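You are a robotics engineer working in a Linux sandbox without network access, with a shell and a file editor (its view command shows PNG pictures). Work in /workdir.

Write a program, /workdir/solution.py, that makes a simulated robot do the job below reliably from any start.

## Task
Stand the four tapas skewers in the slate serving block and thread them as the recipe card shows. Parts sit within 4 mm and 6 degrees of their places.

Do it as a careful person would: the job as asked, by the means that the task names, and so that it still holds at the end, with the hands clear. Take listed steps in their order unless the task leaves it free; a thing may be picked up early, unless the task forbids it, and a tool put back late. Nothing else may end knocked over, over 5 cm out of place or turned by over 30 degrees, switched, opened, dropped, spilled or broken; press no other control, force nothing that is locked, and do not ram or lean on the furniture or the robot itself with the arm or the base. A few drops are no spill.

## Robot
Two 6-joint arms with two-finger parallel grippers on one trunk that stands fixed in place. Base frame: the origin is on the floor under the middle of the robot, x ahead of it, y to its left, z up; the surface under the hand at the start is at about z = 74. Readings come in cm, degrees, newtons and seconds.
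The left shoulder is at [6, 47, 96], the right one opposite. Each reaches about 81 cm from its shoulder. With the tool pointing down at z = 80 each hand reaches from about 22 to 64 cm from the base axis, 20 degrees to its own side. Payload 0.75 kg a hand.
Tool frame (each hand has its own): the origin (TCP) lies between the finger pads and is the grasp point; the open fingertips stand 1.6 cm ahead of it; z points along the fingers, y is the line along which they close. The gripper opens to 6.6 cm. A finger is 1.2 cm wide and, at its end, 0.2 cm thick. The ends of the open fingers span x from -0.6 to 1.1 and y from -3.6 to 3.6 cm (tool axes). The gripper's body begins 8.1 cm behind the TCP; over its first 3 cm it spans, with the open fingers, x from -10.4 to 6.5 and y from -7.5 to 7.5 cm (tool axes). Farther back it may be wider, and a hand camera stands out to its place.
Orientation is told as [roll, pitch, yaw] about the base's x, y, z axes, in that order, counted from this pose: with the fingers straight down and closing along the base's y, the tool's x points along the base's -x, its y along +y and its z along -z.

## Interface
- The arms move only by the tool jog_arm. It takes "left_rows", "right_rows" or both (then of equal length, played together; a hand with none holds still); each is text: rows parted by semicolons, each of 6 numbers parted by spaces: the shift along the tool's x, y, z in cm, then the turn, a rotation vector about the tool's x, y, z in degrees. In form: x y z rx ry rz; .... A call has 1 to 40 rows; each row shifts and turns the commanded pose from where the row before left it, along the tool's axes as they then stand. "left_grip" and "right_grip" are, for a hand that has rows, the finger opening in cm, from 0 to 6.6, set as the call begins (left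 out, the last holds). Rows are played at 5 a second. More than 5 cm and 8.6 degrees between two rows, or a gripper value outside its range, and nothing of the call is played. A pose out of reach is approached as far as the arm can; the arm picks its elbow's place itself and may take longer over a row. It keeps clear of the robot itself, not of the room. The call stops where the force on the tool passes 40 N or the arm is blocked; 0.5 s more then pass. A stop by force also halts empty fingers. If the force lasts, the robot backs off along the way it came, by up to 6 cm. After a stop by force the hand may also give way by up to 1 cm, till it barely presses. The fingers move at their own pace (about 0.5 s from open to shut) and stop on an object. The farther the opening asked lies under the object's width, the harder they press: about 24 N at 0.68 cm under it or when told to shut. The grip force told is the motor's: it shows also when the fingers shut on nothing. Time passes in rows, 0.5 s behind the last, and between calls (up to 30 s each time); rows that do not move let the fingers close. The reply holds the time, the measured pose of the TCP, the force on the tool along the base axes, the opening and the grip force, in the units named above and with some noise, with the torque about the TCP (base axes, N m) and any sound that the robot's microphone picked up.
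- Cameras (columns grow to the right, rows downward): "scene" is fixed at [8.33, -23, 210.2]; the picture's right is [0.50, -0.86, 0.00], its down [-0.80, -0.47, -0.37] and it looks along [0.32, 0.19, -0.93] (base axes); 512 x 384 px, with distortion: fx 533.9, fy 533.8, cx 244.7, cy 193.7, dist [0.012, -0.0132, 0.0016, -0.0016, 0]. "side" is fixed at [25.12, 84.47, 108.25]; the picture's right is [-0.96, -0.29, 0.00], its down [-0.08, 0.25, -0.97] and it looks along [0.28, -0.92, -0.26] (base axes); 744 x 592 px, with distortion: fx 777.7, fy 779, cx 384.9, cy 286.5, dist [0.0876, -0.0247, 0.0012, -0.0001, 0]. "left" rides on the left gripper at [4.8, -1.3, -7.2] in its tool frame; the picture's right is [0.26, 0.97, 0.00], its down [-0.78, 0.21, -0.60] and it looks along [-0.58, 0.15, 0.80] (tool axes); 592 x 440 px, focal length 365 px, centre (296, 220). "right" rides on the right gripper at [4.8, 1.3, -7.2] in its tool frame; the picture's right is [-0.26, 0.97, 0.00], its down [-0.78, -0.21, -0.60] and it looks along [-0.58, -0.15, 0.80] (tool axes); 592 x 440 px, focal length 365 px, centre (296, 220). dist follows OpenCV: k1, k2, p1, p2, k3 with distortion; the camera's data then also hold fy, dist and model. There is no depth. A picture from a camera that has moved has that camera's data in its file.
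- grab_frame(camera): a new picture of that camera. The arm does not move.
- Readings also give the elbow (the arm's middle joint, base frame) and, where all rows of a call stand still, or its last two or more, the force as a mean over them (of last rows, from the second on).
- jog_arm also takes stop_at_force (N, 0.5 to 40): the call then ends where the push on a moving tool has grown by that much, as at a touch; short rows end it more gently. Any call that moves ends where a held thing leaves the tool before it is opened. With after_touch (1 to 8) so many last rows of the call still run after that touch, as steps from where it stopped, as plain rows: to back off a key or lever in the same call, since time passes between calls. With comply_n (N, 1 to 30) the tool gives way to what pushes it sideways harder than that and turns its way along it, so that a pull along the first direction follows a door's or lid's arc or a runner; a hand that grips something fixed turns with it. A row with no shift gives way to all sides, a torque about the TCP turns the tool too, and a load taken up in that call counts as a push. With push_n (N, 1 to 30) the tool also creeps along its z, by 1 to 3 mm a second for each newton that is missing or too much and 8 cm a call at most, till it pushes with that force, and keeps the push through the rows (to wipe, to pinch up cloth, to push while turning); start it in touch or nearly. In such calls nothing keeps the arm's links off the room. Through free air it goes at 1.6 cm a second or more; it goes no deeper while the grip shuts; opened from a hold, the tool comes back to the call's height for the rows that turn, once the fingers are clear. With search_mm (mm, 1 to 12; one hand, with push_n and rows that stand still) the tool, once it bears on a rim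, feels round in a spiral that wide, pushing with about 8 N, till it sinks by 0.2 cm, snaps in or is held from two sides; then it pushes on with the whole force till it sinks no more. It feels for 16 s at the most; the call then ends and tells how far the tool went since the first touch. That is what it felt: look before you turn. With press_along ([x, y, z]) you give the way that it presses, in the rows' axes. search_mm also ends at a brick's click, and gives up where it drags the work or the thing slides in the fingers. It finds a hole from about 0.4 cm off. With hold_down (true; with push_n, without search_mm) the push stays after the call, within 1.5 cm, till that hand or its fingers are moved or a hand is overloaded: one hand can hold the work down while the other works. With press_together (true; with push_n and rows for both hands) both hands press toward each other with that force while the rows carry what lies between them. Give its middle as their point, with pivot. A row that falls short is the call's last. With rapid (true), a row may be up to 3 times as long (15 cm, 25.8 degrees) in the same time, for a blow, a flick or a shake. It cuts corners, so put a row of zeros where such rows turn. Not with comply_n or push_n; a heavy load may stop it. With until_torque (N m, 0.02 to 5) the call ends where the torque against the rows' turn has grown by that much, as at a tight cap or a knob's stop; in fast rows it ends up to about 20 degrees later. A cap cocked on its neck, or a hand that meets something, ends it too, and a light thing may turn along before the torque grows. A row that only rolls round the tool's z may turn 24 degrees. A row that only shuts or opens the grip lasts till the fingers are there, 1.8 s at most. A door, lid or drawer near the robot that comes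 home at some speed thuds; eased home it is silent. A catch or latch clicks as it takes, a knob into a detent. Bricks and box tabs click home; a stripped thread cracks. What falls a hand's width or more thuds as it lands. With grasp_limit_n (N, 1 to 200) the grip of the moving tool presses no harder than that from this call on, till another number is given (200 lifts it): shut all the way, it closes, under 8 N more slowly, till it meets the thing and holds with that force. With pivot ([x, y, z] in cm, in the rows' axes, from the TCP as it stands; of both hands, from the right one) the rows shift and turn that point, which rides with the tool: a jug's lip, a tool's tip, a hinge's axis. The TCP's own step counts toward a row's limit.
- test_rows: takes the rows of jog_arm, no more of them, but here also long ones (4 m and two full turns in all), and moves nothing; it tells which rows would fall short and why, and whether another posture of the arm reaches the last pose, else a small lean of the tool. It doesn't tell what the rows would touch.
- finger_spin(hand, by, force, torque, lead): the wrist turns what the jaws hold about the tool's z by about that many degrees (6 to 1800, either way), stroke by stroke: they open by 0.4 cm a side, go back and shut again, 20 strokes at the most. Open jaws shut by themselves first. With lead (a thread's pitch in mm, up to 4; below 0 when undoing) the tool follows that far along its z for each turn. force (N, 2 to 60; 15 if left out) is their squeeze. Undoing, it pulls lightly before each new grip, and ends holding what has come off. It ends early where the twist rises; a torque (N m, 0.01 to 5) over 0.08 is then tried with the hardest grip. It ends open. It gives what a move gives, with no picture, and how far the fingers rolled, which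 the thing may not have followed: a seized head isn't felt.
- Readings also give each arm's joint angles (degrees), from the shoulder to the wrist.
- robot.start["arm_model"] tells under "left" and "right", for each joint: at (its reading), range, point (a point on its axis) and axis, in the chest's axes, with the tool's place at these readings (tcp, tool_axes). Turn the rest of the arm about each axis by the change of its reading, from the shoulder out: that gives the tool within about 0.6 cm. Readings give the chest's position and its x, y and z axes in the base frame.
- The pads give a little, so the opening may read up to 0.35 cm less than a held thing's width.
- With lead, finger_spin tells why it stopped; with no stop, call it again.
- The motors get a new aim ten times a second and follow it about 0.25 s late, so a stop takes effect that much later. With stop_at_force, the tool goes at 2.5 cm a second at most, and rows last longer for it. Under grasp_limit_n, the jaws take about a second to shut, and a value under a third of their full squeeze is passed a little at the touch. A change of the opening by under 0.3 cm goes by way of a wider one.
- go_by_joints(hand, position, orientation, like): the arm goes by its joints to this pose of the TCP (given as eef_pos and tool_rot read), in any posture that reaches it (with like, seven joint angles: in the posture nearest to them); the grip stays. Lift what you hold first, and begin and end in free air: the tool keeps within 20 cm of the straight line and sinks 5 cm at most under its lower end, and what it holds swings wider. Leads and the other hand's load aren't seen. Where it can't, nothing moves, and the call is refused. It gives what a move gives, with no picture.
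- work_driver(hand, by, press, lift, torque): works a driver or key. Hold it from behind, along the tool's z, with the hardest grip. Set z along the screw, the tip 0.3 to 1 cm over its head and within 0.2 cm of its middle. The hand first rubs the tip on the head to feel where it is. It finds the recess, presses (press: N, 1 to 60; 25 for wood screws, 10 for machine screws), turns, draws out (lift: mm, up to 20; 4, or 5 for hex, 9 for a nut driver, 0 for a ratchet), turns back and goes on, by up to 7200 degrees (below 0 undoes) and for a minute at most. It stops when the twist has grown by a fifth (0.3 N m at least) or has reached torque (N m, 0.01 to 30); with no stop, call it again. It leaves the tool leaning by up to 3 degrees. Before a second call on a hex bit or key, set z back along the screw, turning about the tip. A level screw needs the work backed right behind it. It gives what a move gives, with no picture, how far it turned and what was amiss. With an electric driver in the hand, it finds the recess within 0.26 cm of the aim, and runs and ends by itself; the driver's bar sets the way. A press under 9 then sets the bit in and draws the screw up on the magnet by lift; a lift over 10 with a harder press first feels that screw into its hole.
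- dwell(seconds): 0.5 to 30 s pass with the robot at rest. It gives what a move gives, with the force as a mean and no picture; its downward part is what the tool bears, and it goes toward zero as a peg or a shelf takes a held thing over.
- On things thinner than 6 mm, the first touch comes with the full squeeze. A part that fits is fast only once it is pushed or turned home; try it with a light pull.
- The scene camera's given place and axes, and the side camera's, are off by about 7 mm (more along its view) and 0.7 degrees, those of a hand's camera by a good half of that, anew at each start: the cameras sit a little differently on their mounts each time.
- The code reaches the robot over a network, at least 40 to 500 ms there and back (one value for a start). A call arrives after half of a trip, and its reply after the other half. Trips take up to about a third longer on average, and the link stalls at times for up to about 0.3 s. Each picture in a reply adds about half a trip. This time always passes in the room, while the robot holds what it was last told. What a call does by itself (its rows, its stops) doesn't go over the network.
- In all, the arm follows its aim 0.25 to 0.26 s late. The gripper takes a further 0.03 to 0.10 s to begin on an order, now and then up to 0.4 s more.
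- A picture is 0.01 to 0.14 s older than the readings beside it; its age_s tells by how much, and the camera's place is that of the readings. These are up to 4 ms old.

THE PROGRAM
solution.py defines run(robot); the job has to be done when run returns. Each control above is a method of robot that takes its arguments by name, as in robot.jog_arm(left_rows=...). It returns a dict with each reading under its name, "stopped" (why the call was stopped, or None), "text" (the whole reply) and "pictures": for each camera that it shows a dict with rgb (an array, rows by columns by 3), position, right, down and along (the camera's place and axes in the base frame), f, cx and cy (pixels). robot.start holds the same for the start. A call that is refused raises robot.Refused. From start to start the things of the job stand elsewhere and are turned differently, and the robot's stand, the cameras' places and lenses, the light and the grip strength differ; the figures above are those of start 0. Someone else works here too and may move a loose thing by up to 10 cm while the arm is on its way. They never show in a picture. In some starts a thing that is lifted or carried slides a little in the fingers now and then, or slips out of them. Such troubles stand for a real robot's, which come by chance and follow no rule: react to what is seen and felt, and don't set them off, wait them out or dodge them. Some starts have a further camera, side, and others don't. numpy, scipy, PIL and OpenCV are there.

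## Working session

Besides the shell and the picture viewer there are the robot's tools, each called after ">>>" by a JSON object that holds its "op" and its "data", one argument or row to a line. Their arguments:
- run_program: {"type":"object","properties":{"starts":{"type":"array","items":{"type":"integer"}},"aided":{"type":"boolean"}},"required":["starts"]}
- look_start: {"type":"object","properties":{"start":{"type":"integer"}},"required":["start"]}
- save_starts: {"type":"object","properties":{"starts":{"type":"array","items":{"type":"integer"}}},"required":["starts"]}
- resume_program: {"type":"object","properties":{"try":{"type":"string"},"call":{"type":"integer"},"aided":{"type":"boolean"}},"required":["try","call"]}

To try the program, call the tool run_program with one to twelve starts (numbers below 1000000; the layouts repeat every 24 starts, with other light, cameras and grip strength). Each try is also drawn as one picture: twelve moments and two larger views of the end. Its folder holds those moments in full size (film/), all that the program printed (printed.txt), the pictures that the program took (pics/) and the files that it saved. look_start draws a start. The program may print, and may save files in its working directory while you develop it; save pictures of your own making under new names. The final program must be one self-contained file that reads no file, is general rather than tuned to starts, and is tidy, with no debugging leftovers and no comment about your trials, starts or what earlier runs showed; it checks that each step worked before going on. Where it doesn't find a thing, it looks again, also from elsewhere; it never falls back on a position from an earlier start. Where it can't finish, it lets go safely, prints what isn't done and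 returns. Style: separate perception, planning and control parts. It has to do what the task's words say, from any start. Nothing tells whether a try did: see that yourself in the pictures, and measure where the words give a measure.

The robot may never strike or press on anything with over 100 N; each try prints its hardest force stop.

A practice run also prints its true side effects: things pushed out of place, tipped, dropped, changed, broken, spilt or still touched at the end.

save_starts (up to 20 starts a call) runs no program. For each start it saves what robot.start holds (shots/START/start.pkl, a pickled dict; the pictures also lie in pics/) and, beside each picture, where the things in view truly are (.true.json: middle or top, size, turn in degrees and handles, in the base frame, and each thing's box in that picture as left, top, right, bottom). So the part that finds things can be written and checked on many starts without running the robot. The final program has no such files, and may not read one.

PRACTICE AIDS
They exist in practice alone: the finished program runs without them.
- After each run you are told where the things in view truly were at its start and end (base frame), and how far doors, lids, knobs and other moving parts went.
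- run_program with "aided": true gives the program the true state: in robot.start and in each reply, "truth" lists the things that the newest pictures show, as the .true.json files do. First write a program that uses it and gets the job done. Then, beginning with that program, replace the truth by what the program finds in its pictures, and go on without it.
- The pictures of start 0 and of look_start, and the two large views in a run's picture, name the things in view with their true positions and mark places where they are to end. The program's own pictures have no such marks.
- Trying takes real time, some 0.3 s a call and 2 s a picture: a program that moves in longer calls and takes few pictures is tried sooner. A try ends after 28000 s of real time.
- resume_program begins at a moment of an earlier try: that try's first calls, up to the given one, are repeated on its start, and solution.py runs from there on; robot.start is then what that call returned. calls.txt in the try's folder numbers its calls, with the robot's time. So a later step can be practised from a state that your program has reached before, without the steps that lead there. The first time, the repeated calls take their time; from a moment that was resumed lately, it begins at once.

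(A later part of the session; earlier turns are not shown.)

```bash
cd /workdir && cat src/45_grasps.py; sed -n 95,219p src/10_geometry.py
```

```text
# =============================================================================
# Planning: grasps, and moves of one thing from where it is to where it belongs
# =============================================================================

BACK_OFF, RELEASE = 7.0, 0.9
PAD_MIDDLE, FINGERTIP = 0.3, 1.66
TIGHTEST = 0.05
ANY_TURN, QUARTER_TURNS = np.radians(np.arange(0.0, 360.0, 10.0)), np.radians(np.arange(0.0, 360.0, 90.0))

# A place for a thing: its pose there, the turns about its own axis that will do, how far above the pose
# the straight way in begins and the thing may be let go, what is around, and the block's hole if it is one.
Berth = namedtuple("Berth", "pose turns entry highest_release room hole")
# How to pick: how much wider than the thing the fingers open, how far past its middle they reach,
# the step between the poses that are tried and how far the hand banks, both in degrees.
Style = namedtuple("Style", "cost spare depth step banks")
PICK_STYLES = (Style(0.0, 1.6, 0.8, 5.0, (0.0,)),
               Style(2.0, 0.8, 0.4, 2.5, (-8.0, 0.0, 8.0)),
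               Style(5.0, 0.6, 0.15, 1.25, (-15.0, -8.0, 0.0, 8.0, 15.0)))
Pick = namedtuple("Pick", "cost tool grip opening")
Placing = namedtuple("Placing", "cost pose drop")
Move = namedtuple("Move", "cost thing hand pick berth way")


def backed(tools, distance):
    return tools @ frame(np.multiply.outer(distance, -UP))


def crowding(gaps):
    return np.where(gaps > TIGHTEST, 2.0 * excess(1.3 - gaps, 1.0), np.inf)


def hold_tools(thing, headings, leans, banks, deepest):
    """Tool poses that have a thing between the fingertips, which stay above its underside."""
    half = thing.shape.parts[0].corners.max(0)
    beneath = min(half[0], half[2]) - 0.25 - 0.5 * np.abs(np.sin(leans)) - (half[0] + 0.4) * np.abs(np.sin(banks))
    ahead = np.minimum(np.maximum(beneath / np.cos(leans), 0.35), deepest)
    grasp = np.stack([np.full(len(leans), PAD_MIDDLE), np.zeros(len(leans)), FINGERTIP - ahead], -1)
    tools = frame(place(thing.pose), leaning(headings, leans, banks)) @ frame(-grasp)
    return shifted(tools, np.multiply.outer(np.maximum(ahead * np.cos(leans) - beneath, 0.0), UP))


def picks_in_style(calibration, room, thing, style):
    """The best way to pick a thing up for each way that it can sit in the hand."""
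    lying = is_lying(thing)
    square, askew = np.radians(np.arange(0.0, 360.0, 2 * style.step)), [0.0]
    if thing.name == "manchego" or lying:
        square = own_heading(thing) + QUARTER_TURNS
        askew = np.radians(np.arange(-30.0, 30.1, 1.5 * style.step))
    square, askew, leans, banks = (grid.ravel() for grid in np.meshgrid(
        square, askew, np.radians(np.arange(-55.0, 55.1, style.step)), np.radians(style.banks)))
    tools = hold_tools(thing, square + askew, leans, banks, style.depth)
    grips = inverse(hold_tools(thing, square, leans, 0.0 * banks, style.depth)) @ thing.pose
    half = thing.shape.parts[0].corners.max(0)
    openings = style.spare + 2 * (half.max() if lying else half[0]) + 2.0 * np.abs(np.sin(askew))
    if thing.name == "manchego":
        openings += 2.0 * np.abs(np.sin(banks))
    cost = (style.cost + strain(calibration, tools) + (leans / 0.7) ** 2 + (askew / 0.2) ** 2 + (banks / 0.2) ** 2
            + 0.2 * strain(calibration, backed(tools, BACK_OFF)) + 0.2 * strain(calibration, shifted(tools, 2.0 * UP)))
    for failed in thing.failed_picks:
        cost += 3.0 * (np.sum(axes(tools) * axes(failed), (1, 2)) > 1.0 + 2.0 * np.cos(np.radians(25)))
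    if thing.name == "skewer":
        cost[np.abs(grips[:, 1, 2]) > 0.3] = np.inf
    worst = np.zeros(len(cost))
    for distance in (0.0, 1.0, 2.5, 4.5, BACK_OFF):
        left = np.isfinite(cost + worst)
        if left.any():
            worst[left] = np.maximum(worst[left], crowding(room.clearance(
                calibration.hand, backed(tools[left], distance), openings[left])))
    cost, best = cost + worst, {}
    for index in np.argsort(cost)[:np.isfinite(cost).sum()]:
        best.setdefault(tuple(np.round(grips[index, :3, 2] * 15.0) + 0.0), index)
    return [Pick(cost[index], tools[index], grips[index], openings[index]) for index in best.values()]


def picks(calibration, room, thing):
    """Ways to pick a thing up; the more cramped styles are tried where the others give no good way."""
    found = []
    for style in PICK_STYLES:
        if not any(pick.cost < style.cost + 3.0 for pick in found):
            found += picks_in_style(calibration, room, thing, style)
    return found


def following(tool, before, after):
    """A tool pose, planned for a thing as it seemed to lie before, for where it has been seen since."""
    swing = about(2, off_square(own_heading(after) - own_heading(before)))
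    return frame(place(after.pose), swing) @ frame(-place(before.pose)) @ tool


def placings(calibration, name, grips, berth):
    """The best way to bring a thing into a berth, or None, for each way that it sits in the hand."""
    hand, poses = calibration.hand, berth.pose @ frame(rotation=about(2, berth.turns))
    if name != "skewer":
        poses = np.concatenate([poses, poses @ frame(rotation=about(0, np.pi))])
    owner, poses = np.repeat(np.arange(len(grips)), len(poses)), np.tile(poses, (len(grips), 1, 1))
    tools = poses @ inverse(np.array(grips))[owner]
    sensible = (tools[:, 2, 2] < -np.cos(np.radians(68))) & (np.abs(tools[:, 2, 1]) < 0.35)
    owner, poses, tools = owner[sensible], poses[sensible], tools[sensible]
    width = 2 * SHAPES[name].parts[0].corners[:, 0].max()
    worst, cost, drops = np.zeros(len(tools)), np.full(len(tools), np.inf), np.zeros(len(tools))
    for height in np.append(np.linspace(berth.entry, 0.4, int(berth.entry / 1.2) + 2), 0.0):
        here = np.where(np.isfinite(worst), strain(calibration, shifted(tools, height * UP)), np.inf)
        left = np.isfinite(here)
        if left.any():
            here[left] += crowding(np.minimum(*(berth.room.clearance(hand, shifted(tools[left], height * UP), opening)
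                                                for opening in (width, width + RELEASE))))
        worst = np.maximum(worst, here)
        if height <= berth.highest_release:
            better = worst + 1.2 * height + 1.5 * (height > 0.0) < cost
            cost[better], drops[better] = (worst + 1.2 * height + 1.5 * (height > 0.0))[better], height
    cost += (np.arccos(np.minimum(-tools[:, 2, 2], 1.0)) / 0.7) ** 2
    best = [None] * len(grips)
    for index in np.argsort(cost)[:np.isfinite(cost).sum()]:
        best[owner[index]] = best[owner[index]] or Placing(cost[index], poses[index], drops[index])
    return best


def cost_of(option):
    return option.cost


def cheapest(options):
    return min((option for option in options if option is not None), key=cost_of, default=None)


def pick_options(calibrations, things, thing):
    """By hand, the ways to pick up one of some things."""
    room = Room(things)
    return {hand: picks(calibrations[hand], room, thing) for hand in HANDS if within_reach(hand, thing.pose)}


def within_reach(hand, pose):
    return np.linalg.norm((place(pose) - SHOULDER[hand])[:2]) < LONGEST_SPAN + HAND_LENGTH


def direct_move(calibrations, thing, options, berth):
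    """The best move of a thing straight into a berth, by one of its picks; None if there is none."""
    moves = []
    for hand, choices in options.items():
        if choices and within_reach(hand, berth.pose):
            ways = placings(calibrations[hand], thing.name, [pick.grip for pick in choices], berth)
            moves += [Move(pick.cost + way.cost, thing, hand, pick, berth, way)
                      for pick, way in zip(choices, ways) if way]
    return cheapest(moves)
def nudge(twist):
    """The frame for a small turn (first three numbers) and shift (last three)."""
    return frame(twist[..., 3:], turn(twist[..., :3]))


def twist_of(pose):
    return np.concatenate([turn_vector(axes(pose)), place(pose)], axis=-1)


def between(start, end, fractions):
    """Poses on the straight way from start to end."""
    fractions = np.asarray(fractions, float)[:, None]
    swing = turn_vector(axes(end) @ axes(start).T)
    return frame(place(start) + fractions * (place(end) - place(start)), turn(fractions * swing) @ axes(start))


def gap(a, b):
    """Distance and angle between two poses."""
    return np.linalg.norm(place(a) - place(b)), np.linalg.norm(turn_vector(axes(a).T @ axes(b)))


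def heading_of(vector):
    return np.arctan2(vector[..., 1], vector[..., 0])


def tilt_of(pose):
    """Angle between a frame's z axis and the vertical, whichever end is up."""
    return np.arccos(np.clip(np.abs(pose[..., 2, 2]), 0.0, 1.0))


def leaning(heading, lean, bank):
    """Tool axes with the fingers leaning from straight down toward a heading, and banked to one side."""
    return about(2, heading) @ about(0, bank) @ about(1, -lean) @ TOOL_DOWN


def pose_from_reading(position, angles):
    return frame(position, Rotation.from_euler("xyz", angles, degrees=True).as_matrix() @ TOOL_DOWN)


def reading_angles(pose):
    return Rotation.from_matrix(axes(pose) @ TOOL_DOWN).as_euler("xyz", degrees=True)


def linkage(hand, joints):
    """Elbow, wrist, the forearm's axes and the tool's pose for given joint angles."""
    upper = about(2, joints[..., 0]) @ about(1, joints[..., 1])
    elbow = SHOULDER[hand] + upper @ UPPER_ARM
    fore = upper @ about(1, joints[..., 2])
    wrist = elbow + FOREARM * fore[..., 0]
    last = fore @ about(0, joints[..., 3]) @ about(1, joints[..., 4]) @ about(0, joints[..., 5])
    return elbow, wrist, fore, frame(wrist + HAND_LENGTH * last[..., 0], last @ LINK_TO_TOOL)


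def forward(hand, joints):
    return linkage(hand, joints)[3]


def wrist_offset(hand, pose):
    return place(pose) - HAND_LENGTH * pose[..., :3, 2] - SHOULDER[hand]


def backward(hand, pose):
    """Joint angles (elbow up) for a tool pose; the arm is stretched where it is out of reach."""
    wrist = wrist_offset(hand, pose)
    span, upper = np.linalg.norm(wrist, axis=-1), np.linalg.norm(UPPER_ARM)
    waist = heading_of(wrist)
    rise = np.arcsin(wrist[..., 2] / span)
    at_shoulder = np.arccos(np.clip((upper**2 + span**2 - FOREARM**2) / (2 * upper * span), -1, 1))
    at_wrist = np.arccos(np.clip((FOREARM**2 + span**2 - upper**2) / (2 * FOREARM * span), -1, 1))
    shoulder = np.arctan2(UPPER_ARM[2], UPPER_ARM[0]) - rise - at_shoulder
    droop = at_wrist - rise
    rest = np.swapaxes(about(2, waist) @ about(1, droop), -1, -2) @ axes(pose) @ LINK_TO_TOOL.T
    return np.stack([waist, shoulder, droop - shoulder, np.arctan2(rest[..., 1, 0], -rest[..., 2, 0]),
                     np.arccos(np.clip(rest[..., 0, 0], -1, 1)), np.arctan2(rest[..., 0, 1], rest[..., 0, 2])], -1)


def gravity_load(hand, joints):
    """The weight's torque on each joint, as a share of what it is with the arm stretched."""
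    elbow, wrist, fore, tool = linkage(hand, joints)
    across = fore[..., 1]
    wrist_across = (fore @ about(0, joints[..., 3]))[..., 1]
    hand_mass = wrist + 0.45 * (place(tool) - wrist)
    fore_mass = 0.5 * (elbow + wrist)

    def torque(axis, pivot, mass_place):
        return np.sum(np.cross(mass_place - pivot, -UP) * axis, -1)

    base = SHOULDER[hand]
    load = np.zeros(joints.shape)
    load[..., 1] = (0.4 * torque(across, base, elbow) + 0.75 * torque(across, base, fore_mass)
                    + torque(across, base, hand_mass)) / 115.0
    load[..., 2] = (0.75 * torque(across, elbow, fore_mass) + torque(across, elbow, hand_mass)) / 50.0
    load[..., 3] = torque(fore[..., 0], wrist, hand_mass) / 9.0
    load[..., 4] = torque(wrist_across, wrist, hand_mass) / 9.0
    return load


class Convex:
    """A convex body given by its corners."""

    def __init__(self, corners):
        self.corners = np.asarray(corners, float)
        planes = np.unique(ConvexHull(self.corners).equations.round(5), axis=0)
        self.normals, self.offsets = planes[:, :3], planes[:, 3]

    def distance(self, points):
        """A lower bound on the distance from the body; negative inside."""
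        heights = self.normals @ points.reshape(-1, 3).T + self.offsets[:, None]
        return heights.max(0).reshape(points.shape[:-1])

    def cuts(self, eye, points, margin=0.0):
        """Whether the sight lines from an eye to points pass through the body."""
        start = eye @ self.normals.T + self.offsets - margin
        slope = (points - eye) @ self.normals.T
        slope = np.where(np.abs(slope) < 1e-9, 1e-9, slope)
        crossing = -start / slope
        enters = np.where(slope < 0, crossing, 0.0).max(-1)
        leaves = np.where(slope > 0, crossing, 1.0).min(-1)
        return enters < leaves


def box_corners(x, y, z):
    return np.array(list(itertools.product(x, y, z)), float)
```

```bash
cd /workdir && cat src/40_room.py src/47_plan.py
```

```text
# =============================================================================
# Planning: reach, clearance and routes
# =============================================================================

LOWEST_JOINTS = np.radians([-130.0, -55.0, -70.0, -130.0, 10.0, -168.0])
HIGHEST_JOINTS = np.radians([130.0, 69.6, 78.0, 130.0, 122.0, 168.0])
# How readily each joint takes part in a fine move; the fewer joints move, the less their friction spoils it.
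MOBILITY = np.array([1.0, 1000.0, 0.04, 0.04, 1.0, 0.0])
SHOULDER_JOINT = np.eye(6)[1]
LONGEST_SPAN = 60.0
AMPLE = 2.5
PALM_POINTS = np.concatenate([body.corners for body in PALM])


def strain(calibration, tools):
    """A cost for each tool pose that grows toward the limits of the arm, and is infinite beyond them."""
    joints, span = calibration.joints_for(tools), calibration.span(tools)
    _, shoulder, _, forearm, pitch, roll = np.moveaxis(np.degrees(joints), -1, 0)
    cost = (excess(span - 56.0, 3.0) + excess(shoulder - 63.0, 4.0) + excess(32.0 - pitch, 10.0)
            + excess(pitch - 108.0, 10.0) + (forearm / 70.0) ** 2 + (roll / 170.0) ** 2)
    brink = excess(span - 59.0, 0.3) + excess(shoulder - 68.3, 0.75)
    within = np.all((joints > LOWEST_JOINTS) & (joints < HIGHEST_JOINTS), -1) & (span < LONGEST_SPAN)
    return np.where(within, cost + brink, np.inf)


def hand_distance(points, openings):
    """The distance of points, given in the tool's frame, from the hand."""
    folded = points.copy()
    folded[:, 1] = np.abs(folded[:, 1]) - openings / 2
    return np.min([body.distance(folded) for body in FINGER_BODIES] + [body.distance(points) - 0.1 for body in PALM], 0)


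class Room:
    """What a hand has to keep clear of: some things, and all that is below a floor."""

    def __init__(self, things, floor=TABLE):
        self.floor = floor
        self.skin = np.concatenate([carry(thing.pose, thing.shape.skin) for thing in things])
        self.tree = KDTree(self.skin)
        self.slabs = [(thing.shape.parts[0], inverse(thing.pose)) for thing in things if thing.name in SLABS]
        self.slabs.append((PEDESTAL, np.eye(4)))

    def above_slabs(self, points):
        return np.min([points[..., 2] - self.floor] + [body.distance(carry(back, points.reshape(-1, 3))).reshape(
            points.shape[:-1]) for body, back in self.slabs], 0)

    def clearance(self, hand, tools, opening, load=None):
        """The gap, up to an ample one, that each tool pose leaves; the load is a thing posed in the tool's frame."""
        openings = np.broadcast_to(opening, len(tools))
        finger = FINGER + np.multiply.outer(openings / 2, [0.0, 1.0, 0.0])[:, None]
        fingers = np.concatenate([finger, finger * [1.0, -1.0, 1.0]], 1)
        tips = np.where(fingers[..., 2] > 0.0, 4.0, 1.0)
        gaps = np.minimum((self.above_slabs(carry(tools, fingers)) * tips).min(1),
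                          self.above_slabs(carry(tools, PALM_POINTS)).min(1) - 0.1)
        for first in range(0, len(tools), 100):
            batch = slice(first, first + 100)
            gaps[batch] = np.minimum(gaps[batch], self.skin_gaps(hand, tools[batch], openings[batch]))
        if load is not None:
            beads = carry(tools @ load.pose, load.shape.beads[:, :3])
            near = self.tree.query(beads, distance_upper_bound=6.0)[0]
            gaps = np.minimum(gaps, (np.minimum(near, self.above_slabs(beads)) - load.shape.beads[:, 3]).min(1))
        return np.minimum(gaps, AMPLE)

    def skin_gaps(self, hand, tools, openings):
        gaps = np.full(len(tools), AMPLE)
        wrists = place(tools) - HAND_LENGTH * tools[:, :3, 2]
        middles = 0.5 * (wrists + place(tools))
        skin = self.skin[np.all((self.skin > middles.min(0) - 16.0) & (self.skin < middles.max(0) + 16.0), 1)]
        which, point = np.nonzero(np.sum(skin * skin, 1) - 2 * middles @ skin.T < 16.0**2 - np.sum(middles**2, 1)[:, None])
        local = np.einsum("ni,nij->nj", skin[point] - place(tools)[which], axes(tools)[which])
        near = (local[:, 2] < 1.7 + AMPLE) & ((local[:, 2] < -6.8 + AMPLE) | (np.abs(local[:, 0]) < 2.7 + AMPLE))
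        np.minimum.at(gaps, which[near], hand_distance(local[near], openings[which[near]]))
        tall = self.skin[self.skin[:, 2] > TABLE + 8.0][::3]
        if len(tall):
            forearms = linkage(hand, backward(hand, tools))[0] - wrists
            offsets = tall - wrists[:, None]
            along = np.clip(np.einsum("mni,mi->mn", offsets, forearms) / FOREARM**2, 0.0, 1.0)
            gaps = np.minimum(gaps, np.linalg.norm(offsets - along[..., None] * forearms[:, None], axis=2).min(1) - 4.5)
        return gaps


def raised(hand, tool, height):
    """A tool pose lifted to a height, and drawn toward the shoulder as far as that takes."""
    tool = shifted(tool, max(0.0, height - place(tool)[2]) * UP)
    wrist = wrist_offset(hand, tool)
    beyond = np.linalg.norm(wrist[:2]) - np.sqrt((LONGEST_SPAN - 1.5) ** 2 - wrist[2] ** 2)
    return shifted(tool, -max(0.0, beyond) * unit(wrist * [1.0, 1.0, 0.0]))


def straight(calibration, start, end, step):
    """Joint readings along the straight way between two tool poses, about a step apart."""
    distance, angle = gap(start, end)
    count = int(np.ceil(max(distance, 30.0 * angle, 1e-3) / step))
    return calibration.joints_for(between(start, end, np.arange(1, count + 1) / count))


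def swing(calibration, start, end, step):
    """Joint readings that change evenly between two tool poses."""
    first, last = calibration.joints_for(start), calibration.joints_for(end)
    count = int(np.ceil(max(gap(start, end)[0], 30.0 * np.abs(last - first).max(), 1e-3) / step))
    return np.linspace(first, last, count + 1)[1:]


def creeping(calibration, joints, point, target):
    """Joint readings near others that have a point of the tool at a target; the shoulder sees to the height."""
    for _ in range(2):
        probes = carry(calibration.tool(joints + 1e-4 * np.eye(7, 6, -1)), point[None])[:, 0]
        slopes = (probes[1:] - probes[0]) / 1e-4
        weighted = MOBILITY[:, None] * slopes
        joints = joints + weighted @ np.linalg.solve(slopes.T @ weighted, target - probes[0])
    return joints


def sinking(calibration, joints, point, height):
    """Joint readings to which the shoulder alone leads, with a point of the tool at a height."""
    for _ in range(2):
        here, lower = carry(calibration.tool(joints + np.outer([0.0, 1e-4], SHOULDER_JOINT)), point[None])[:, 0, 2]
        joints = joints + SHOULDER_JOINT * 1e-4 * (height - here) / (lower - here)
    return joints


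def route(calibration, room, start, goal, opening, load=None):
    """Joint readings on a way to a goal that passes over whatever lies between; None if there is none."""
    hand, best = calibration.hand, (np.inf, None)
    for height in (0.0, 83.0, 88.0, 93.0, 97.0, 102.0, 108.0):
        over = [raised(hand, tool, height) if place(tool)[2] < height else tool for tool in (start, goal)]
        joints = np.concatenate([straight(calibration, start, over[0], 1.0), swing(calibration, *over, 1.0),
                                 straight(calibration, over[1], goal, 1.0)])
        tools = calibration.tool(joints)
        gaps = room.clearance(hand, tools, opening, load)
        gone = np.linalg.norm(place(tools)[:, None] - [place(start), place(goal)], axis=2)
        lack = np.max(np.minimum(AMPLE - 0.3, np.min(0.8 * gaps[[0, -1]] + 0.1 * gone, 1)) - gaps)
        if np.all((joints > LOWEST_JOINTS - 0.05) & (joints < HIGHEST_JOINTS + 0.05)) and lack < best[0]:
            best = (lack, joints if gaps.min() >= min(0.0, gaps[0] - 0.1) else None)
        if best[0] <= 0.0:
            break
    return best[1]


# =============================================================================
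# Planning: which move comes next
# =============================================================================

DETOUR, HOPELESS = 6.0, 80.0
# How far above a hole or a skewer's tip the last, careful part of the way begins.
ENTRY = 1.5
CROOKED = {"skewer": np.radians(2.2), "manchego": np.radians(3.5)}


def hole_berth(table, hole, but=None):
    """The berth for what belongs in a hole next."""
    stack, wanted = table.stacks[hole], table.next_on(hole)
    room = Room(table.things(but=[but] + stack[1:]))
    if not stack:
        return Berth(wanted.pose, ANY_TURN, ENTRY - PEG_END - COLLAR_TOP, 0.0, room, hole)
    to_tip = TABLE + COLLAR_IN_BLOCK + SKEWER_TIP - place(wanted.pose)[2]
    return Berth(wanted.pose, QUARTER_TURNS if wanted.name == "manchego" else ANY_TURN,
                 to_tip + wanted.shape.half[2] + ENTRY, to_tip - 0.8, room, hole)


def free_spots(table, thing):
    """Spots on the table or on a board that have room around them, and how much."""
    spots = GRID[::4, ::4].reshape(-1, 3)
    spots = spots[(spots[:, 0] > 25.0) & (spots[:, 0] < 62.0) & (np.abs(spots[:, 1]) < 46.0)]
    spots = spots + np.multiply.outer(support(spots, table.slabs), UP)
    others = table.things(but=[thing])
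    spots = spots[~covered(spots, others, ("block", "rack", "card"), 4.0)
                  & (covered(spots, others, ("board",), 2.5) == covered(spots, others, ("board",), -2.0))]
    skin = np.concatenate([carry(other.pose, other.shape.skin) for other in others if other.name != "board"])
    space = KDTree(skin[:, :2]).query(spots[:, :2])[0]
    return spots[space > 3.5], space[space > 3.5]


def resting_berths(table, thing, spot):
    """Berths at a spot: upright if the thing can stand, and lying in various directions if it cannot or lies."""
    room, half = Room(table.things(but=[thing])), thing.shape.parts[0].corners.max(0)
    berths = [] if thing.name == "skewer" else [Berth(frame(spot + half[2] * UP), ANY_TURN, 3.0, 0.4, room, None)]
    if thing.name == "skewer" or tilt_of(thing.pose) > np.radians(65):
        for heading in np.radians(np.arange(0.0, 360.0, 45.0)):
            pose = frame(spot + half[0] * UP, about(2, heading) @ about(1, np.pi / 2))
            beads = carry(pose, thing.shape.beads[:, :3])
            if room.tree.query(beads)[0].min() > 2.5 and np.all(support(beads, table.slabs) == spot[2]):
                berths.append(Berth(pose, QUARTER_TURNS if thing.name == "manchego" else ANY_TURN, 3.0, 0.4, room, None))
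    return berths


def laying_down(calibration, table, load, tool):
    """A tool pose near another that has a load just above a free spot, however it sits in the hand; or None."""
    spots, space = free_spots(table, load)
    spots = spots[np.argsort(np.linalg.norm(spots - place(tool), axis=1) - 3.0 * np.minimum(space, 9.0))[:60:4]]
    headings, leans = np.meshgrid(ANY_TURN[::2], np.radians(np.arange(-50.0, 51.0, 10.0)))
    tools = frame(rotation=leaning(headings.ravel(), leans.ravel(), 0.0))
    lowest = carry(tools, np.concatenate([carry(load.pose, load.shape.corners), FINGER]))[..., 2].min(1)
    heights = np.tile((tools @ load.pose)[:, 2, 3] - lowest, len(spots))
    tools = shifted(tools, spots[:, None] + np.multiply.outer(0.5 - lowest, UP)).reshape(-1, 4, 4)
    cost = heights + strain(calibration, tools) + strain(calibration, shifted(tools, 3.0 * UP))
    best = np.argsort(cost)[:min(300, np.isfinite(cost).sum())]
    if len(best):
        best = best[Room(table.things()).clearance(calibration.hand, tools[best], 4.0) > 1.0]
    return tools[best[0]] if len(best) else None


def righting(part, block):
    """The motion that sets a skewer upright in its hole, or a cube square with the block."""
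    if part.name == "skewer":
        pivot, rotation = along_axis(part, PEG_MIDDLE), turn_between(part.pose[:3, 2], UP)
    else:
        pivot, rotation = place(part.pose), about(2, off_square(heading_of(block.pose[:3, 0]) - own_heading(part)))
    return frame(pivot, rotation) @ frame(-pivot)


def is_crooked(part, block):
    return part.name in CROOKED and np.linalg.norm(turn_vector(axes(righting(part, block)))) > CROOKED[part.name]


def handle_of(part):
    """What to take hold of to set a part right: a skewer's bare point, or else the part itself."""
    return Thing("point", part.pose @ frame((SKEWER_TIP - POINT_LENGTH) * UP)) if part.name == "skewer" else copy.copy(part)


def layer_of(thing):
    return next(number for number, names in enumerate(RECIPE) if thing.name in names)


def onward_cost(calibrations, table, thing, pose, holes):
    """What it will cost to take a thing, put down so, to one of some holes when its turn has come."""
    later, staged = table.foreseen(layer_of(thing), but=thing), Thing(thing.name, pose)
    options = pick_options(calibrations, later.things() + [staged], staged)
    moves = [direct_move(calibrations, staged, options, hole_berth(later, hole)) for hole in holes]
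    return np.mean([move.cost if move else HOPELESS for move in moves]) if moves else 0.0


def holes_for(table, thing):
    layer = layer_of(thing)
    return [hole for hole, stack in enumerate(table.stacks) if len(stack) <= layer and RECIPE[layer][hole] == thing.name]


def staging_move(calibrations, table, thing, options, holes):
    """The best move of a thing to a free spot from which it gets to some holes; None if there is none."""
    spots, space = free_spots(table, thing)
    stretch = {hand: np.linalg.norm((spots - SHOULDER[hand])[:, :2], axis=1) for hand in HANDS}
    pairs = itertools.product([hand for hand in options if options[hand]], HANDS) if len(spots) else ()
    awkward = {(giver, taker): sum(excess(np.abs(stretch[hand] - 45.0) - 7.0, 7.0) for hand in {giver, taker})
               + excess(9.0 - space, 3.0) + 2.0 * covered(spots, table.slabs, ("block",), 12.0) for giver, taker in pairs}
    best = None
    for _ in range(5):
        for (giver, _), drawback in awkward.items():
            spot = spots[drawback.argmin()]
            drawback[np.linalg.norm(spots - spot, axis=1) < 7.0] += 100.0
            for berth in resting_berths(table, thing, spot):
                move = direct_move(calibrations, thing, {giver: options[giver]}, berth)
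                if move and (best is None or move.cost + DETOUR < best.cost):
                    onward = onward_cost(calibrations, table, thing, move.way.pose, holes)
                    best = cheapest([best, move._replace(cost=move.cost + DETOUR + onward)])
        if best and best.cost < HOPELESS / 3:
            break
    return best


def rescuing_move(calibrations, table):
    """A move that puts aside a piece which the skewers would fence in."""
    for piece in table.loose:
        if piece.name in PIECES and near(piece, place(table.block.pose), 30.0):
            fenced = table.foreseen(layer_of(piece) + 1, but=piece).things() + [piece]
            later = cheapest(sum(pick_options(calibrations, fenced, piece).values(), []))
            if later is None or later.cost > 8.0:
                options = pick_options(calibrations, table.things(), piece)
                now = cheapest(sum(options.values(), []))
                if now and (later is None or now.cost < later.cost - 4.0):
                    return staging_move(calibrations, table, piece, options, holes_for(table, piece))
    return None


def clearing_move(calibrations, table, thing):
    """A move that puts aside a piece which lies in the way of a thing."""
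    for other in table.loose:
        if other.name in PIECES and other is not thing and near(other, place(thing.pose), 6.0):
            if any(pick_options(calibrations, table.things(but=[other]), thing).values()):
                return staging_move(calibrations, table, other, pick_options(calibrations, table.things(), other),
                                    holes_for(table, other))
    return None


def access_costs(calibrations, table, holes):
    """What it costs at the least to set a skewer into each of some holes, if it could be held at any slant."""
    leans, costs = np.radians(np.arange(-60.0, 61.0, 5.0)), []
    skewer = Thing("skewer", np.eye(4))
    grips = inverse(hold_tools(skewer, 0.0 * leans, leans, 0.0 * leans, PICK_STYLES[0].depth))
    for berth in (hole_berth(table, hole) for hole in holes):
        way = cheapest(way for hand in HANDS if within_reach(hand, berth.pose)
                       for way in placings(calibrations[hand], skewer.name, grips, berth))
        costs.append(way.cost if way else HOPELESS)
    return np.array(costs)


def harmless_holes(calibrations, table):
    """The open holes that can be filled now without a skewer barring the way to another."""
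    holes, bare, harms = table.open_holes(), table.foreseen(0), []
    if table.stacks[holes[0]]:
        return holes
    bare.loose = []
    before = access_costs(calibrations, bare, holes)
    for number, hole in enumerate(holes):
        bare.stacks[hole].append(bare.next_on(hole))
        after = access_costs(calibrations, bare, np.delete(holes, number))
        harms.append(np.max(after - np.delete(before, number), initial=0.0))
        bare.stacks[hole].pop()
    return [hole for hole, harm in zip(holes, harms) if harm < min(harms) + 3.0]


def shared_cost(moves, things, holes):
    """The least that it costs to share out things among holes."""
    return min(sum(min(moves[pair].cost, 20.0) if moves.get(pair) else 20.0 for pair in zip(order, holes))
               for order in itertools.permutations(things + [None] * (len(holes) - len(things)), len(holes)))


def next_move(calibrations, table, holding=None):
    """The move to make next, or None; holding gives the pick that a hand has already made, by hand.

    The hole that is farthest from the hand that serves it comes first, since full holes bar the way.
    """
    wanted = {hole: table.next_on(hole).name for hole in table.open_holes()}
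    rescue = rescuing_move(calibrations, table) if "skewer" in wanted.values() and not holding else None
    if rescue:
        return rescue
    options = {table.held: holding} if holding else {thing: pick_options(calibrations, table.things(), thing)
                                                     for thing in table.loose if thing.name in wanted.values()}
    moves = {(thing, hole): direct_move(calibrations, thing, options[thing], hole_berth(table, hole, thing))
             for thing in options for hole in wanted if wanted[hole] == thing.name}
    direct = {hole: min((move for (_, to), move in moves.items() if move and to == hole), default=None,
                        key=lambda move: move.cost + shared_cost(moves, [other for other in options if other is not move.thing],
                                                                 [other for other in wanted if other != hole]))
              for hole in wanted}

    def remoteness(hole):
        hands = [direct[hole].hand] if direct[hole] else HANDS
        return min(np.linalg.norm(place(table.next_on(hole).pose) - SHOULDER[hand]) for hand in hands)

    holes = sorted(harmless_holes(calibrations, table), key=remoteness, reverse=True)
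    for hole in holes:
        move = cheapest(moves.get((thing, hole)) for thing in options if thing.put_aside)
        if move and move.cost < 3 * DETOUR:
            return move
    for hole in holes:
        move = direct[hole]
        if move is None or move.cost > 2 * DETOUR:
            move = cheapest([move] + [staging_move(calibrations, table, thing, options[thing], [hole])
                                      for thing in options if thing.name == wanted[hole]])
        if move and move.cost < HOPELESS:
            return move
    if holding:
        return staging_move(calibrations, table, table.held, holding, holes_for(table, table.held))
    return cheapest(clearing_move(calibrations, table, thing) for thing in options)
```

```bash
cd /workdir && grep -E "===|!!!|update|enter|home" runs/031_start70023/notes.txt | cut -c1-230
```

```text
73 update 32 views; missing {} stacks [0, 0, 0, 0] blk [59.44  8.16 74.  ] []
73 === right skewer [ 54.04 -11.    77.87] t0 h0 -> [26.    0.   74.69] cost 22.9 lean 55 drop 0.4 open 3.0
94 === left skewer [25.89  0.15 74.71] t89 h0 -> 3 cost 10.2 lean 40 drop 0.0 open 3.8
99 !!! Setback the skewer is not where it was
110 update 3 views; missing {} stacks [0, 0, 0, 0] blk [59.41  8.12 74.  ] ['skewer [28.88  6.9  74.69] t90 h1']
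110 === left skewer [28.88  6.9  74.69] t90 h1 -> 3 cost 9.3 lean 35 drop 0.0 open 3.5
134  enter True 15,6/1.16 -9,12/0.77 -8,1/0.87 6,1/-0.68 [1.3, -0.7, 2.6] p16 r34
136  home [0.05 0.05 0.08] [-5.1, 4.9, 3.8]
140 === right skewer [ 58.24 -10.5   77.84] t0 h0 -> [ 26.   -14.    74.69] cost 19.4 lean 50 drop 0.4 open 3.0
163 === left skewer [ 25.95 -14.01  74.71] t88 h90 -> 2 cost 6.8 lean 35 drop 0.0 open 3.8
191  enter True 20,4/0.61 -10,-4/0.55 -1,-3/0.73 5,2/0.90 -0,6/0.92 -2,6/0.92 -6,-3/0.91 -3,-5/-0.36 [0.4, -0.1, 3.2] p41 r63
193  home [ 0.02 -0.04  0.23] [-4.1, 3.9, 2.7]
197 === right skewer [ 62.43 -10.03  77.83] t0 h0 -> [ 26.   -14.    74.69] cost 19.3 lean 45 drop 0.4 open 3.0
221 !!! Setback the skewer is not seen in its place
232 update 3 views; missing {} stacks [0, 0, 1, 1] blk [59.41  8.12 74.  ] ['skewer [ 25.85 -13.75  74.69] t90 h90']
232 === left skewer [ 25.85 -13.75  74.69] t90 h90 -> 1 cost 6.7 lean 35 drop 0.0 open 3.8
261  enter True 0,-5/0.75 -10,9/0.89 -11,8/0.88 6,-4/0.98 1,-7/0.95 -18,6/1.02 -1,8/1.25 -1,-3/1.26 -7,3/1.26 -1,-7/-0.56 [-1.2, 2.5, 4.1] p65 r59
263  home [ 0.12 -0.01  0.37] [-2.7, 2.2, 1.9]
267 === right skewer [66.64 -9.57 77.83] t0 h0 -> [ 26.   -14.    74.69] cost 18.7 lean 45 drop 0.4 open 3.0
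290 === left skewer [ 25.91 -14.14  74.71] t89 h90 -> 0 cost 6.4 lean 40 drop 0.0 open 3.8
312  enter True -5,2/0.92 13,-4/-0.72 [-1.1, 1.1, 1.9] p78 r50
314  home [-0.02 -0.    0.06] [-4.8, 5.5, 1.9]
318 === right gherkin [ 38.07 -33.25  74.91] t1 h0 -> [26.   0.  74.9] cost 10.5 lean 5 drop 0.0 open 4.0
339 === left gherkin [25.79 -0.64 74.92] t1 h0 -> 3 cost 16.1 lean 50 drop 3.5 open 4.0
361  enter True 2,1/1.04 -7,8/-1.21 [-4.6, 2.6, 1.1] p25 r-17
364  home [ 0.14 -0.08  0.74] [1.7, -0.8, 1.8]
368 === right gherkin [ 62.41 -36.65  74.92] t1 h0 -> [26.   0.  74.9] cost 10.6 lean 5 drop 0.0 open 4.0
389 === left gherkin [25.76 -0.67 74.91] t1 h0 -> 1 cost 3.6 lean 20 drop 0.0 open 4.0
413  enter True 12,-6/1.20 -12,-7/1.24 0,1/1.36 1,3/-0.96 [-7.3, 5.1, -1.7] p67 r-9
418  home [ 0.17 -0.11  0.41] [1.3, -0.8, 1.0]
422 === left chorizo [39.07 12.09 74.65] t0 h0 -> 2 cost 7.1 lean 35 drop 1.4 open 4.6
448  enter True 3,-2/1.30 -10,-3/1.23 -4,-6/1.50 17,-5/1.79 -15,1/1.55 5,11/2.21 20,5/-0.98 [-0.8, 0.2, 1.5] p48 r2
452  home [0.07 0.13 0.35] [0.4, -0.6, 1.4]
456 === left chorizo [35.2  25.29 74.65] t0 h0 -> 0 cost 1.3 lean 5 drop 0.0 open 4.6
477  enter True 2,-0/0.79 5,11/-0.60 [-4.2, 3.4, 0.2] p83 r1
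483  home [-0.06  0.01  0.19] [1.2, -0.7, 0.9]
487 === right onion [ 43.64 -24.7   76.16] t1 h0 -> [ 26.   -14.    74.95] cost 8.7 lean 5 drop 0.0 open 3.8
508 === right onion [ 27.19 -14.29  75.1 ] t88 h171 -> 3 cost 12.5 lean 30 drop 1.5 open 3.8
519 !!! Setback the right arm was stopped: stopped in row 4 (right hand): the held thing left the tool; the commanded pose is now the measured one
531 update 3 views; missing {} stacks [2, 2, 2, 2] blk [59.41  8.12 74.  ] ['onion [ 27.16 -14.13  75.11] t83 h-9']
531 === right onion [ 27.16 -14.13  75.11] t83 h-9 -> 3 cost 12.7 lean 35 drop 0.0 open 3.8
555  enter True -19,2/0.49 -5,-13/0.82 -2,-3/0.91 3,4/-0.88 [-0.5, -0.6, 1.3] p16 r40
560  home [ 0.06 -0.01  0.26] [-3.5, -2.6, 2.8]
564 === right onion [ 64.55 -29.83  74.97] t2 h0 -> [26.    0.   74.95] cost 9.6 lean 15 drop 0.0 open 3.8
584 === left onion [26.01  0.05 74.95] t0 h0 -> 1 cost 2.1 lean 20 drop 0.0 open 3.8
614  enter False -15,84/0.70 -18,15/0.12 -27,15/0.77 -9,14/0.82 -10,14/0.83 -10,14/0.84 12,14/0.92 -32,15/0.49 -19,15/0.59 -24,59/-0.00 [-0.9, 0.8, 7.4] p63 r-4
632  enter False -40,70/0.83 -4,20/0.88 -22,24/0.19 -37,23/0.65 -24,20/0.74 1,21/0.79 -18,13/0.59 -11,21/0.66 -11,21/0.67 -4,49/-0.01 [-5.7, 4.6, 6.2] p63 r-3
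650  enter False -14,73/1.06 -12,45/1.07 1,42/1.12 -24,33/0.98 -9,33/1.05 -9,32/1.08 3,31/0.85 -7,36/0.77 -15,28/0.71 -2,57/-0.07 [-2.6, 2.6, 6.2] p63 r-3
668  enter False -56,57/0.85 5,42/0.63 -51,41/-0.04 -27,29/0.93 -24,24/0.73 -7,22/0.81 -7,22/0.68 -6,22/0.64 -22,26/0.62 -17,61/-0.07 [2.3, -1.5, 7.2] p68 r-3
686  enter True -19,59/0.71 -28,46/0.70 -11,42/0.60 2,36/0.65 -49,36/0.19 -9,32/0.83 -4,29/0.61 -13,21/0.45 -12,19/0.74 -23,48/-1.01 [-3.5, 2.0, 0.4] p71 r-3
690  home [-0.01  0.45  0.08] [-0.5, 1.1, 4.2]
696 !!! Setback the onion is not seen in its place
706 update 3 views; missing {} stacks [2, 2, 2, 3] blk [59.41  8.15 74.  ] []
706 === left manchego [56.93 45.89 75.01] t1 h60 -> 2 cost 4.3 lean 35 drop 0.0 open 3.7
735  enter True -9,-29/0.86 1,11/0.97 -5,6/0.66 2,4/0.98 -8,15/0.91 3,12/1.18 -15,-8/1.10 -5,-5/1.15 6,-1/1.43 10,3/-0.98 [1.9, -1.0, 1.7] p48 r-11
739  home [ 0.17 -0.09  0.42] [0.7, -1.0, 0.7]
743 === left onion [56.66 13.42 78.36] t1 h0 -> 1 cost 10.4 lean 45 drop 0.0 open 3.8
749 !!! Setback the onion has moved
761 update 3 views; missing {} stacks [2, 2, 3, 3] blk [59.43  8.14 74.  ] []
761 === left onion [56.75 13.42 78.35] t0 h0 -> 1 cost 10.1 lean 38 drop 0.0 open 3.0
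791  enter True 0,-32/1.09 -16,-6/0.90 -0,-5/1.06 -0,14/1.00 -2,17/0.99 1,-17/1.06 -10,-4/0.97 -11,2/1.00 5,-9/1.17 5,-5/-1.23 [-2.2, 1.1, -0.5] p39 r-32
795  home [-0.15 -0.    0.07] [-2.2, 1.2, 2.3]
799 === left manchego [49.14 47.27 75.03] t1 h85 -> 0 cost 1.1 lean 10 drop 0.0 open 3.7
825  enter True -12,23/0.62 -11,20/0.64 8,0/0.69 1,-8/0.66 0,-8/0.69 -1,1/0.72 -3,0/-0.56 [-1.6, 1.2, 1.3] p69 r-5
829  home [ 0.09 -0.06  0.46] [0.2, -0.2, 1.8]
833 === left tomato [36.78 -9.76 75.2 ] t0 h0 -> 3 cost 12.9 lean 55 drop 0.4 open 4.4
855  enter True -14,1/0.52 -0,0/0.87 4,6/-0.78 [-3.7, 3.3, 1.7] p29 r24
859 !!! Setback the tomato stuck on its way down
872 update 4 views; missing {} stacks [3, 3, 3, 3] blk [59.44  8.12 74.  ] []
872 === left tomato [36.91 -9.76 75.22] t1 h0 -> 3 cost 7.8 lean 1 drop 1.3 open 2.6
890  enter True -12,5/0.84 3,15/1.08 2,9/1.06 2,-3/1.08 -9,5/0.98 -1,8/1.24 2,-5/1.36 2,-8/1.39 1,-4/1.36 -6,-8/-1.08 [-2.4, 1.1, 1.1] p27 r-24
893  home [0.01 0.13 0.06] [0.3, 0.6, 1.0]
897 === left olive [62.96 23.98 75.2 ] t0 h0 -> 2 cost 4.0 lean 35 drop 0.0 open 3.6
919  enter True -2,-5/0.42 -0,-3/0.87 -3,-0/-0.91 [-6.3, 4.2, -1.0] p50 r0
922  home [0.04 0.06 0.29] [1.6, -1.2, 1.9]
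926 === right tomato [ 39.2  -18.83  75.21] t1 h0 -> [ 26.  -14.   75.2] cost 8.8 lean 0 drop 0.0 open 4.4
947 === left tomato [ 25.81 -14.36  75.21] t0 h0 -> 1 cost 2.0 lean 30 drop 0.0 open 4.4
971  enter True -5,-14/0.73 8,-10/0.79 -1,5/0.76 -3,7/-0.93 [-2.1, 0.5, 0.1] p46 r4
974  home [0.04 0.08 0.36] [0.4, -0.3, 0.5]
978 === left olive [36.69 33.37 75.21] t0 h0 -> 0 cost 1.1 lean 5 drop 0.0 open 3.6
1002  enter True -3,13/0.81 -7,7/0.78 16,8/0.80 -5,-2/0.79 -5,-2/-1.30 [-6.5, 4.6, -0.5] p82 r-4
1005  home [ 0.09 -0.12 -0.04] [4.4, -2.9, 11.3]
1024 update 5 views; missing {} stacks [4, 4, 4, 4] blk [59.43  8.12 74.  ] []
1024 === right skewer [52.88 14.3  78.47] t0 h0
1031 === right skewer [57.22 10.28 78.41] t1 h0
1037 === right skewer [61.51  6.03 78.41] t1 h0
1043 === right skewer [65.78  1.93 78.48] t1 h0
```

```bash
cd /workdir && for s in 60015 70016; do echo $s; grep -E "===|!!!|update|enter False" runs/031_start$s/notes.txt | cut -c1-200; done; tail -42 runs/031_start70016/notes.txt | cut -c1-160
```

```text
60015
73 update 32 views; missing {} stacks [0, 0, 0, 0] blk [59.39  8.01 74.  ] []
73 === right skewer [ 53.91 -11.09  77.87] t0 h0 -> [26.    0.   74.69] cost 23.2 lean 55 drop 0.4 open 3.0
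95 === left skewer [26.06  0.1  74.71] t89 h0 -> 3 cost 10.7 lean 35 drop 0.0 open 3.8
127 === right skewer [ 58.1  -10.65  77.88] t0 h0 -> [ 26.   -14.    74.69] cost 19.4 lean 50 drop 0.4 open 3.0
150 === left skewer [ 25.88 -13.88  74.7 ] t89 h90 -> 2 cost 6.9 lean 35 drop 0.0 open 3.8
180  enter False 4,-4/0.57 -1,9/0.64 -1,11/0.68 -1,12/0.69 -4,-5/0.67 -11,6/0.72 5,-4/0.84 -2,-14/0.84 -18,9/0.75 -10,12/-0.12 [-1.5, 2.9, 4.5] p36 r67
204 === right skewer [ 62.29 -10.21  77.89] t0 h0 -> [ 26.   -14.    74.69] cost 19.2 lean 45 drop 0.4 open 3.0
228 === left skewer [ 25.91 -13.98  74.72] t88 h90 -> 1 cost 6.9 lean 35 drop 0.0 open 3.8
264 === right skewer [66.45 -9.76 77.91] t0 h0 -> [ 26.   -14.    74.69] cost 18.9 lean 45 drop 0.4 open 3.0
287 === left skewer [ 26.03 -13.82  74.72] t88 h90 -> 0 cost 6.5 lean 35 drop 0.0 open 3.8
317  enter False 3,10/0.69 -1,10/0.69 -5,11/0.73 -11,-2/0.80 8,-12/0.76 -19,4/0.88 -15,1/0.87 -13,-3/0.90 2,2/1.06 13,-4/-0.19 [-4.0, 3.3, 8.6] p73 r58
332  enter False -5,20/0.90 -3,-9/0.87 -2,-10/0.90 -0,-5/0.93 -2,-3/0.91 -7,-2/0.89 -0,-2/-0.26 [-0.8, 1.9, 2.4] p72 r58
346  enter False -0,9/0.84 -10,-5/0.87 -7,13/0.90 -5,11/0.93 -6,-1/0.94 3,4/-0.17 [-1.6, 2.3, 5.3] p73 r58
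363 === right gherkin [ 37.96 -33.31  74.9 ] t0 h0 -> [26.   0.  74.9] cost 10.3 lean 5 drop 0.0 open 4.0
386 === left gherkin [25.89 -0.03 74.94] t2 h0 -> 3 cost 14.8 lean 50 drop 3.5 open 4.0
418 === right gherkin [ 62.35 -36.7   74.92] t1 h0 -> [26.   0.  74.9] cost 10.6 lean 5 drop 0.0 open 4.0
439 === left gherkin [26.09  0.31 74.92] t1 h0 -> 1 cost 3.4 lean 20 drop 0.0 open 4.0
471 === left chorizo [38.98 12.04 74.66] t1 h0 -> 2 cost 7.3 lean 35 drop 1.4 open 4.6
508 === left chorizo [35.24 25.32 74.69] t2 h0 -> 0 cost 1.1 lean 5 drop 0.0 open 4.6
538 === right onion [ 43.55 -24.8   76.17] t1 h0 -> [26.    0.   74.95] cost 20.6 lean 5 drop 0.0 open 3.8
559 === left onion [25.92 -0.01 74.95] t0 h0 -> 3 cost 14.1 lean 55 drop 3.6 open 3.8
592 === right onion [ 64.53 -29.89  74.98] t2 h0 -> [26.    0.   74.95] cost 9.5 lean 15 drop 0.0 open 3.8
613 === left onion [25.65  0.02 74.95] t0 h0 -> 1 cost 2.1 lean 20 drop 0.0 open 3.8
647 === left manchego [57.01 45.8  75.02] t1 h-29 -> 2 cost 5.1 lean 35 drop 0.0 open 3.7
684 === left manchego [49.2  47.23 75.03] t2 h84 -> 0 cost 1.1 lean 10 drop 0.0 open 3.7
721 === left tomato [36.82 -9.81 75.21] t0 h0 -> 3 cost 11.8 lean 55 drop 1.5 open 4.4
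753 === left olive [62.96 23.86 75.2 ] t0 h0 -> 2 cost 4.0 lean 35 drop 0.0 open 3.6
789 === right tomato [ 39.11 -18.99  75.2 ] t0 h0 -> [ 26.  -14.   75.2] cost 8.8 lean 0 drop 0.0 open 4.4
810 === left tomato [ 26.01 -13.79  75.23] t2 h0 -> 1 cost 1.7 lean 25 drop 0.0 open 4.4
841 === left olive [36.7  33.35 75.2 ] t0 h0 -> 0 cost 1.3 lean 5 drop 0.0 open 3.6
886 update 5 views; missing {} stacks [4, 4, 4, 4] blk [59.33  8.05 74.  ] []
886 === right skewer [52.78 14.38 78.52] t0 h0
893 === right skewer [57.1  10.2  78.42] t1 h0
899 === right skewer [61.32  6.06 78.58] t0 h0
905 === right skewer [65.73  1.77 78.46] t1 h0
70016
78 update 34 views; missing {} stacks [0, 0, 0, 0] blk [ 35.75 -16.27  74.  ] []
78 === right skewer [ 46.94 -27.75  77.87] t0 h0 -> 0 cost 3.3 lean 20 drop 0.0 open 3.0
106 === right skewer [ 55.34 -27.16  77.87] t0 h0 -> 1 cost 4.4 lean 30 drop 0.0 open 3.0
136 === right skewer [ 59.57 -26.89  77.89] t0 h0 -> 2 cost 3.7 lean 25 drop 0.0 open 3.0
165 === right skewer [ 51.13 -27.44  77.9 ] t0 h0 -> 3 cost 3.2 lean 20 drop 0.0 open 3.0
193 === left chorizo [31.4  21.53 74.67] t1 h0 -> 0 cost 2.3 lean 15 drop 0.0 open 4.6
228 === right gherkin [ 66.69 -18.56  74.9 ] t0 h0 -> 1 cost 3.8 lean 30 drop 0.0 open 4.0
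262 === right chorizo [43.35  2.66 74.66] t1 h0 -> 2 cost 1.8 lean 15 drop 0.0 open 4.6
297 === right gherkin [61.62 -7.89 74.91] t0 h0 -> 3 cost 4.3 lean 35 drop 0.0 open 4.0
332 === left manchego [38.09 26.98 75.01] t0 h50 -> 2 cost 11.7 lean 50 drop 2.4 open 3.9
364 === left manchego [67.39 14.92 75.  ] t0 h37 -> 0 cost 4.7 lean 35 drop 0.0 open 3.9
393 === right onion [ 42.98 -21.55  74.96] t1 h0 -> 1 cost 0.9 lean 5 drop 0.0 open 3.8
426 === right onion [ 35.78 -34.58  74.97] t1 h0 -> 3 cost 0.7 lean 0 drop 0.0 open 3.8
461 === left olive [51.31 28.67 75.2 ] t0 h0 -> 2 cost 7.6 lean 45 drop 0.0 open 3.6
491 === left olive [62.22 15.36 75.21] t1 h0 -> 0 cost 2.5 lean 25 drop 0.0 open 3.6
521 === right tomato [ 46.83 -50.81  75.2 ] t0 h0 -> 1 cost 0.5 lean 0 drop 0.0 open 4.4
552 === right tomato [ 59.36 -19.97  75.2 ] t0 h0 -> 3 cost 0.8 lean 10 drop 0.0 open 4.4
601 update 4 views; missing {'board': 1} stacks [4, 4, 4, 4] blk [ 35.75 -16.28  74.  ] []
652 update 25 views; missing {} stacks [4, 4, 4, 4] blk [ 35.74 -16.28  74.  ] []
652 === right skewer [35.78 -7.3  78.5 ] t0 h0
659 === right skewer [ 35.79 -13.37  78.52] t1 h0
665 !!! Setback a skewer in the block cannot be made out
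679 update 3 views; missing {} stacks [4, 4, 4, 4] blk [ 35.74 -16.28  74.  ] []
695 update 5 views; missing {} stacks [4, 4, 4, 4] blk [ 35.73 -16.28  74.  ] []
695 === right skewer [ 35.72 -13.35  78.45] t1 h0
701 === right skewer [ 35.79 -19.39  78.49] t0 h0
707 === right skewer [ 35.78 -25.17  78.43] t1 h0
601  seated 0.80 tomato [-0.03 -0.02 -0.13] t1.0  4 
601  seated 0.83 skewer [-0.02  0.01  0.03] t0.4  3 
601  seated 0.84 olive [-0.03  0.04 -0.03] t1.0  4 
601  seated 0.85 tomato [-0.2  -0.09  0.12] t1.4  4 
601  seated 0.81 skewer [-0.06  0.1  -0.05] t0.1  2 
601 update 4 views; missing {'board': 1} stacks [4, 4, 4, 4] blk [ 35.75 -16.28  74.  ] []
652  seated 0.88 olive [ 0.01  0.05 -0.01] t0.5  3 
652  seated 0.83 tomato [ 0.03  0.04 -0.05] t2.3  4 
652  seated 0.81 skewer [-0.03 -0.16 -0.04] t1.0  2 
652  seated 0.86 olive [-0.    0.   -0.07] t0.4  4 
652  seated 0.85 tomato [0.01 0.06 0.01] t0.8  4 
652 update 25 views; missing {} stacks [4, 4, 4, 4] blk [ 35.74 -16.28  74.  ] []
652 === right skewer [35.78 -7.3  78.5 ] t0 h0
659  seated 0.88 skewer [ 0.03  0.04 -0.01] t0.2  3 
659  righted False
659 === right skewer [ 35.79 -13.37  78.52] t1 h0
665  seated 0.48 skewer [0.01 0.04 0.06] t0.7  3 
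665 !!! Setback a skewer in the block cannot be made out
679  seated 0.92 olive [-0.   -0.05  0.  ] t0.7  3 
679  seated 0.83 skewer [-0.08  0.06 -0.03] t0.6  2 
679  seated 0.94 tomato [-0.06 -0.19 -0.12] t0.1  3 
679  seated 0.82 skewer [-0.03  0.17 -0.04] t0.1  3 
679  seated 0.85 olive [ 0.03 -0.1  -0.02] t0.6  2 
679  seated 0.92 tomato [ 0.01 -0.06  0.09] t0.2  3 
679 update 3 views; missing {} stacks [4, 4, 4, 4] blk [ 35.74 -16.28  74.  ] []
695  seated 0.90 olive [ 0.03 -0.01 -0.02] t1.3  4 
695  seated 0.84 tomato [0.05 0.12 0.04] t1.4  4 
695  seated 0.76 skewer [-0.02 -0.16 -0.02] t0.5  2 
695  seated 0.88 olive [-0.02  0.1   0.03] t0.7  4 
695  seated 0.84 tomato [-0.03  0.02 -0.11] t1.3  4 
695  seated 0.87 skewer [ 0.01 -0.01 -0.01] t0.6  3 
695 update 5 views; missing {} stacks [4, 4, 4, 4] blk [ 35.73 -16.28  74.  ] []
695 === right skewer [ 35.72 -13.35  78.45] t1 h0
701  seated 0.70 skewer [0.03 0.07 0.13] t0.5  3 
701  righted False
701 === right skewer [ 35.79 -19.39  78.49] t0 h0
707  seated 0.89 skewer [ 0.02  0.06 -0.01] t0.1  3 
707  righted False
707 === right skewer [ 35.78 -25.17  78.43] t1 h0
713  seated 0.86 skewer [-0.07 -0.1   0.  ] t0.5  3 
713  righted False
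718 END cpu 108 clock 1475
```

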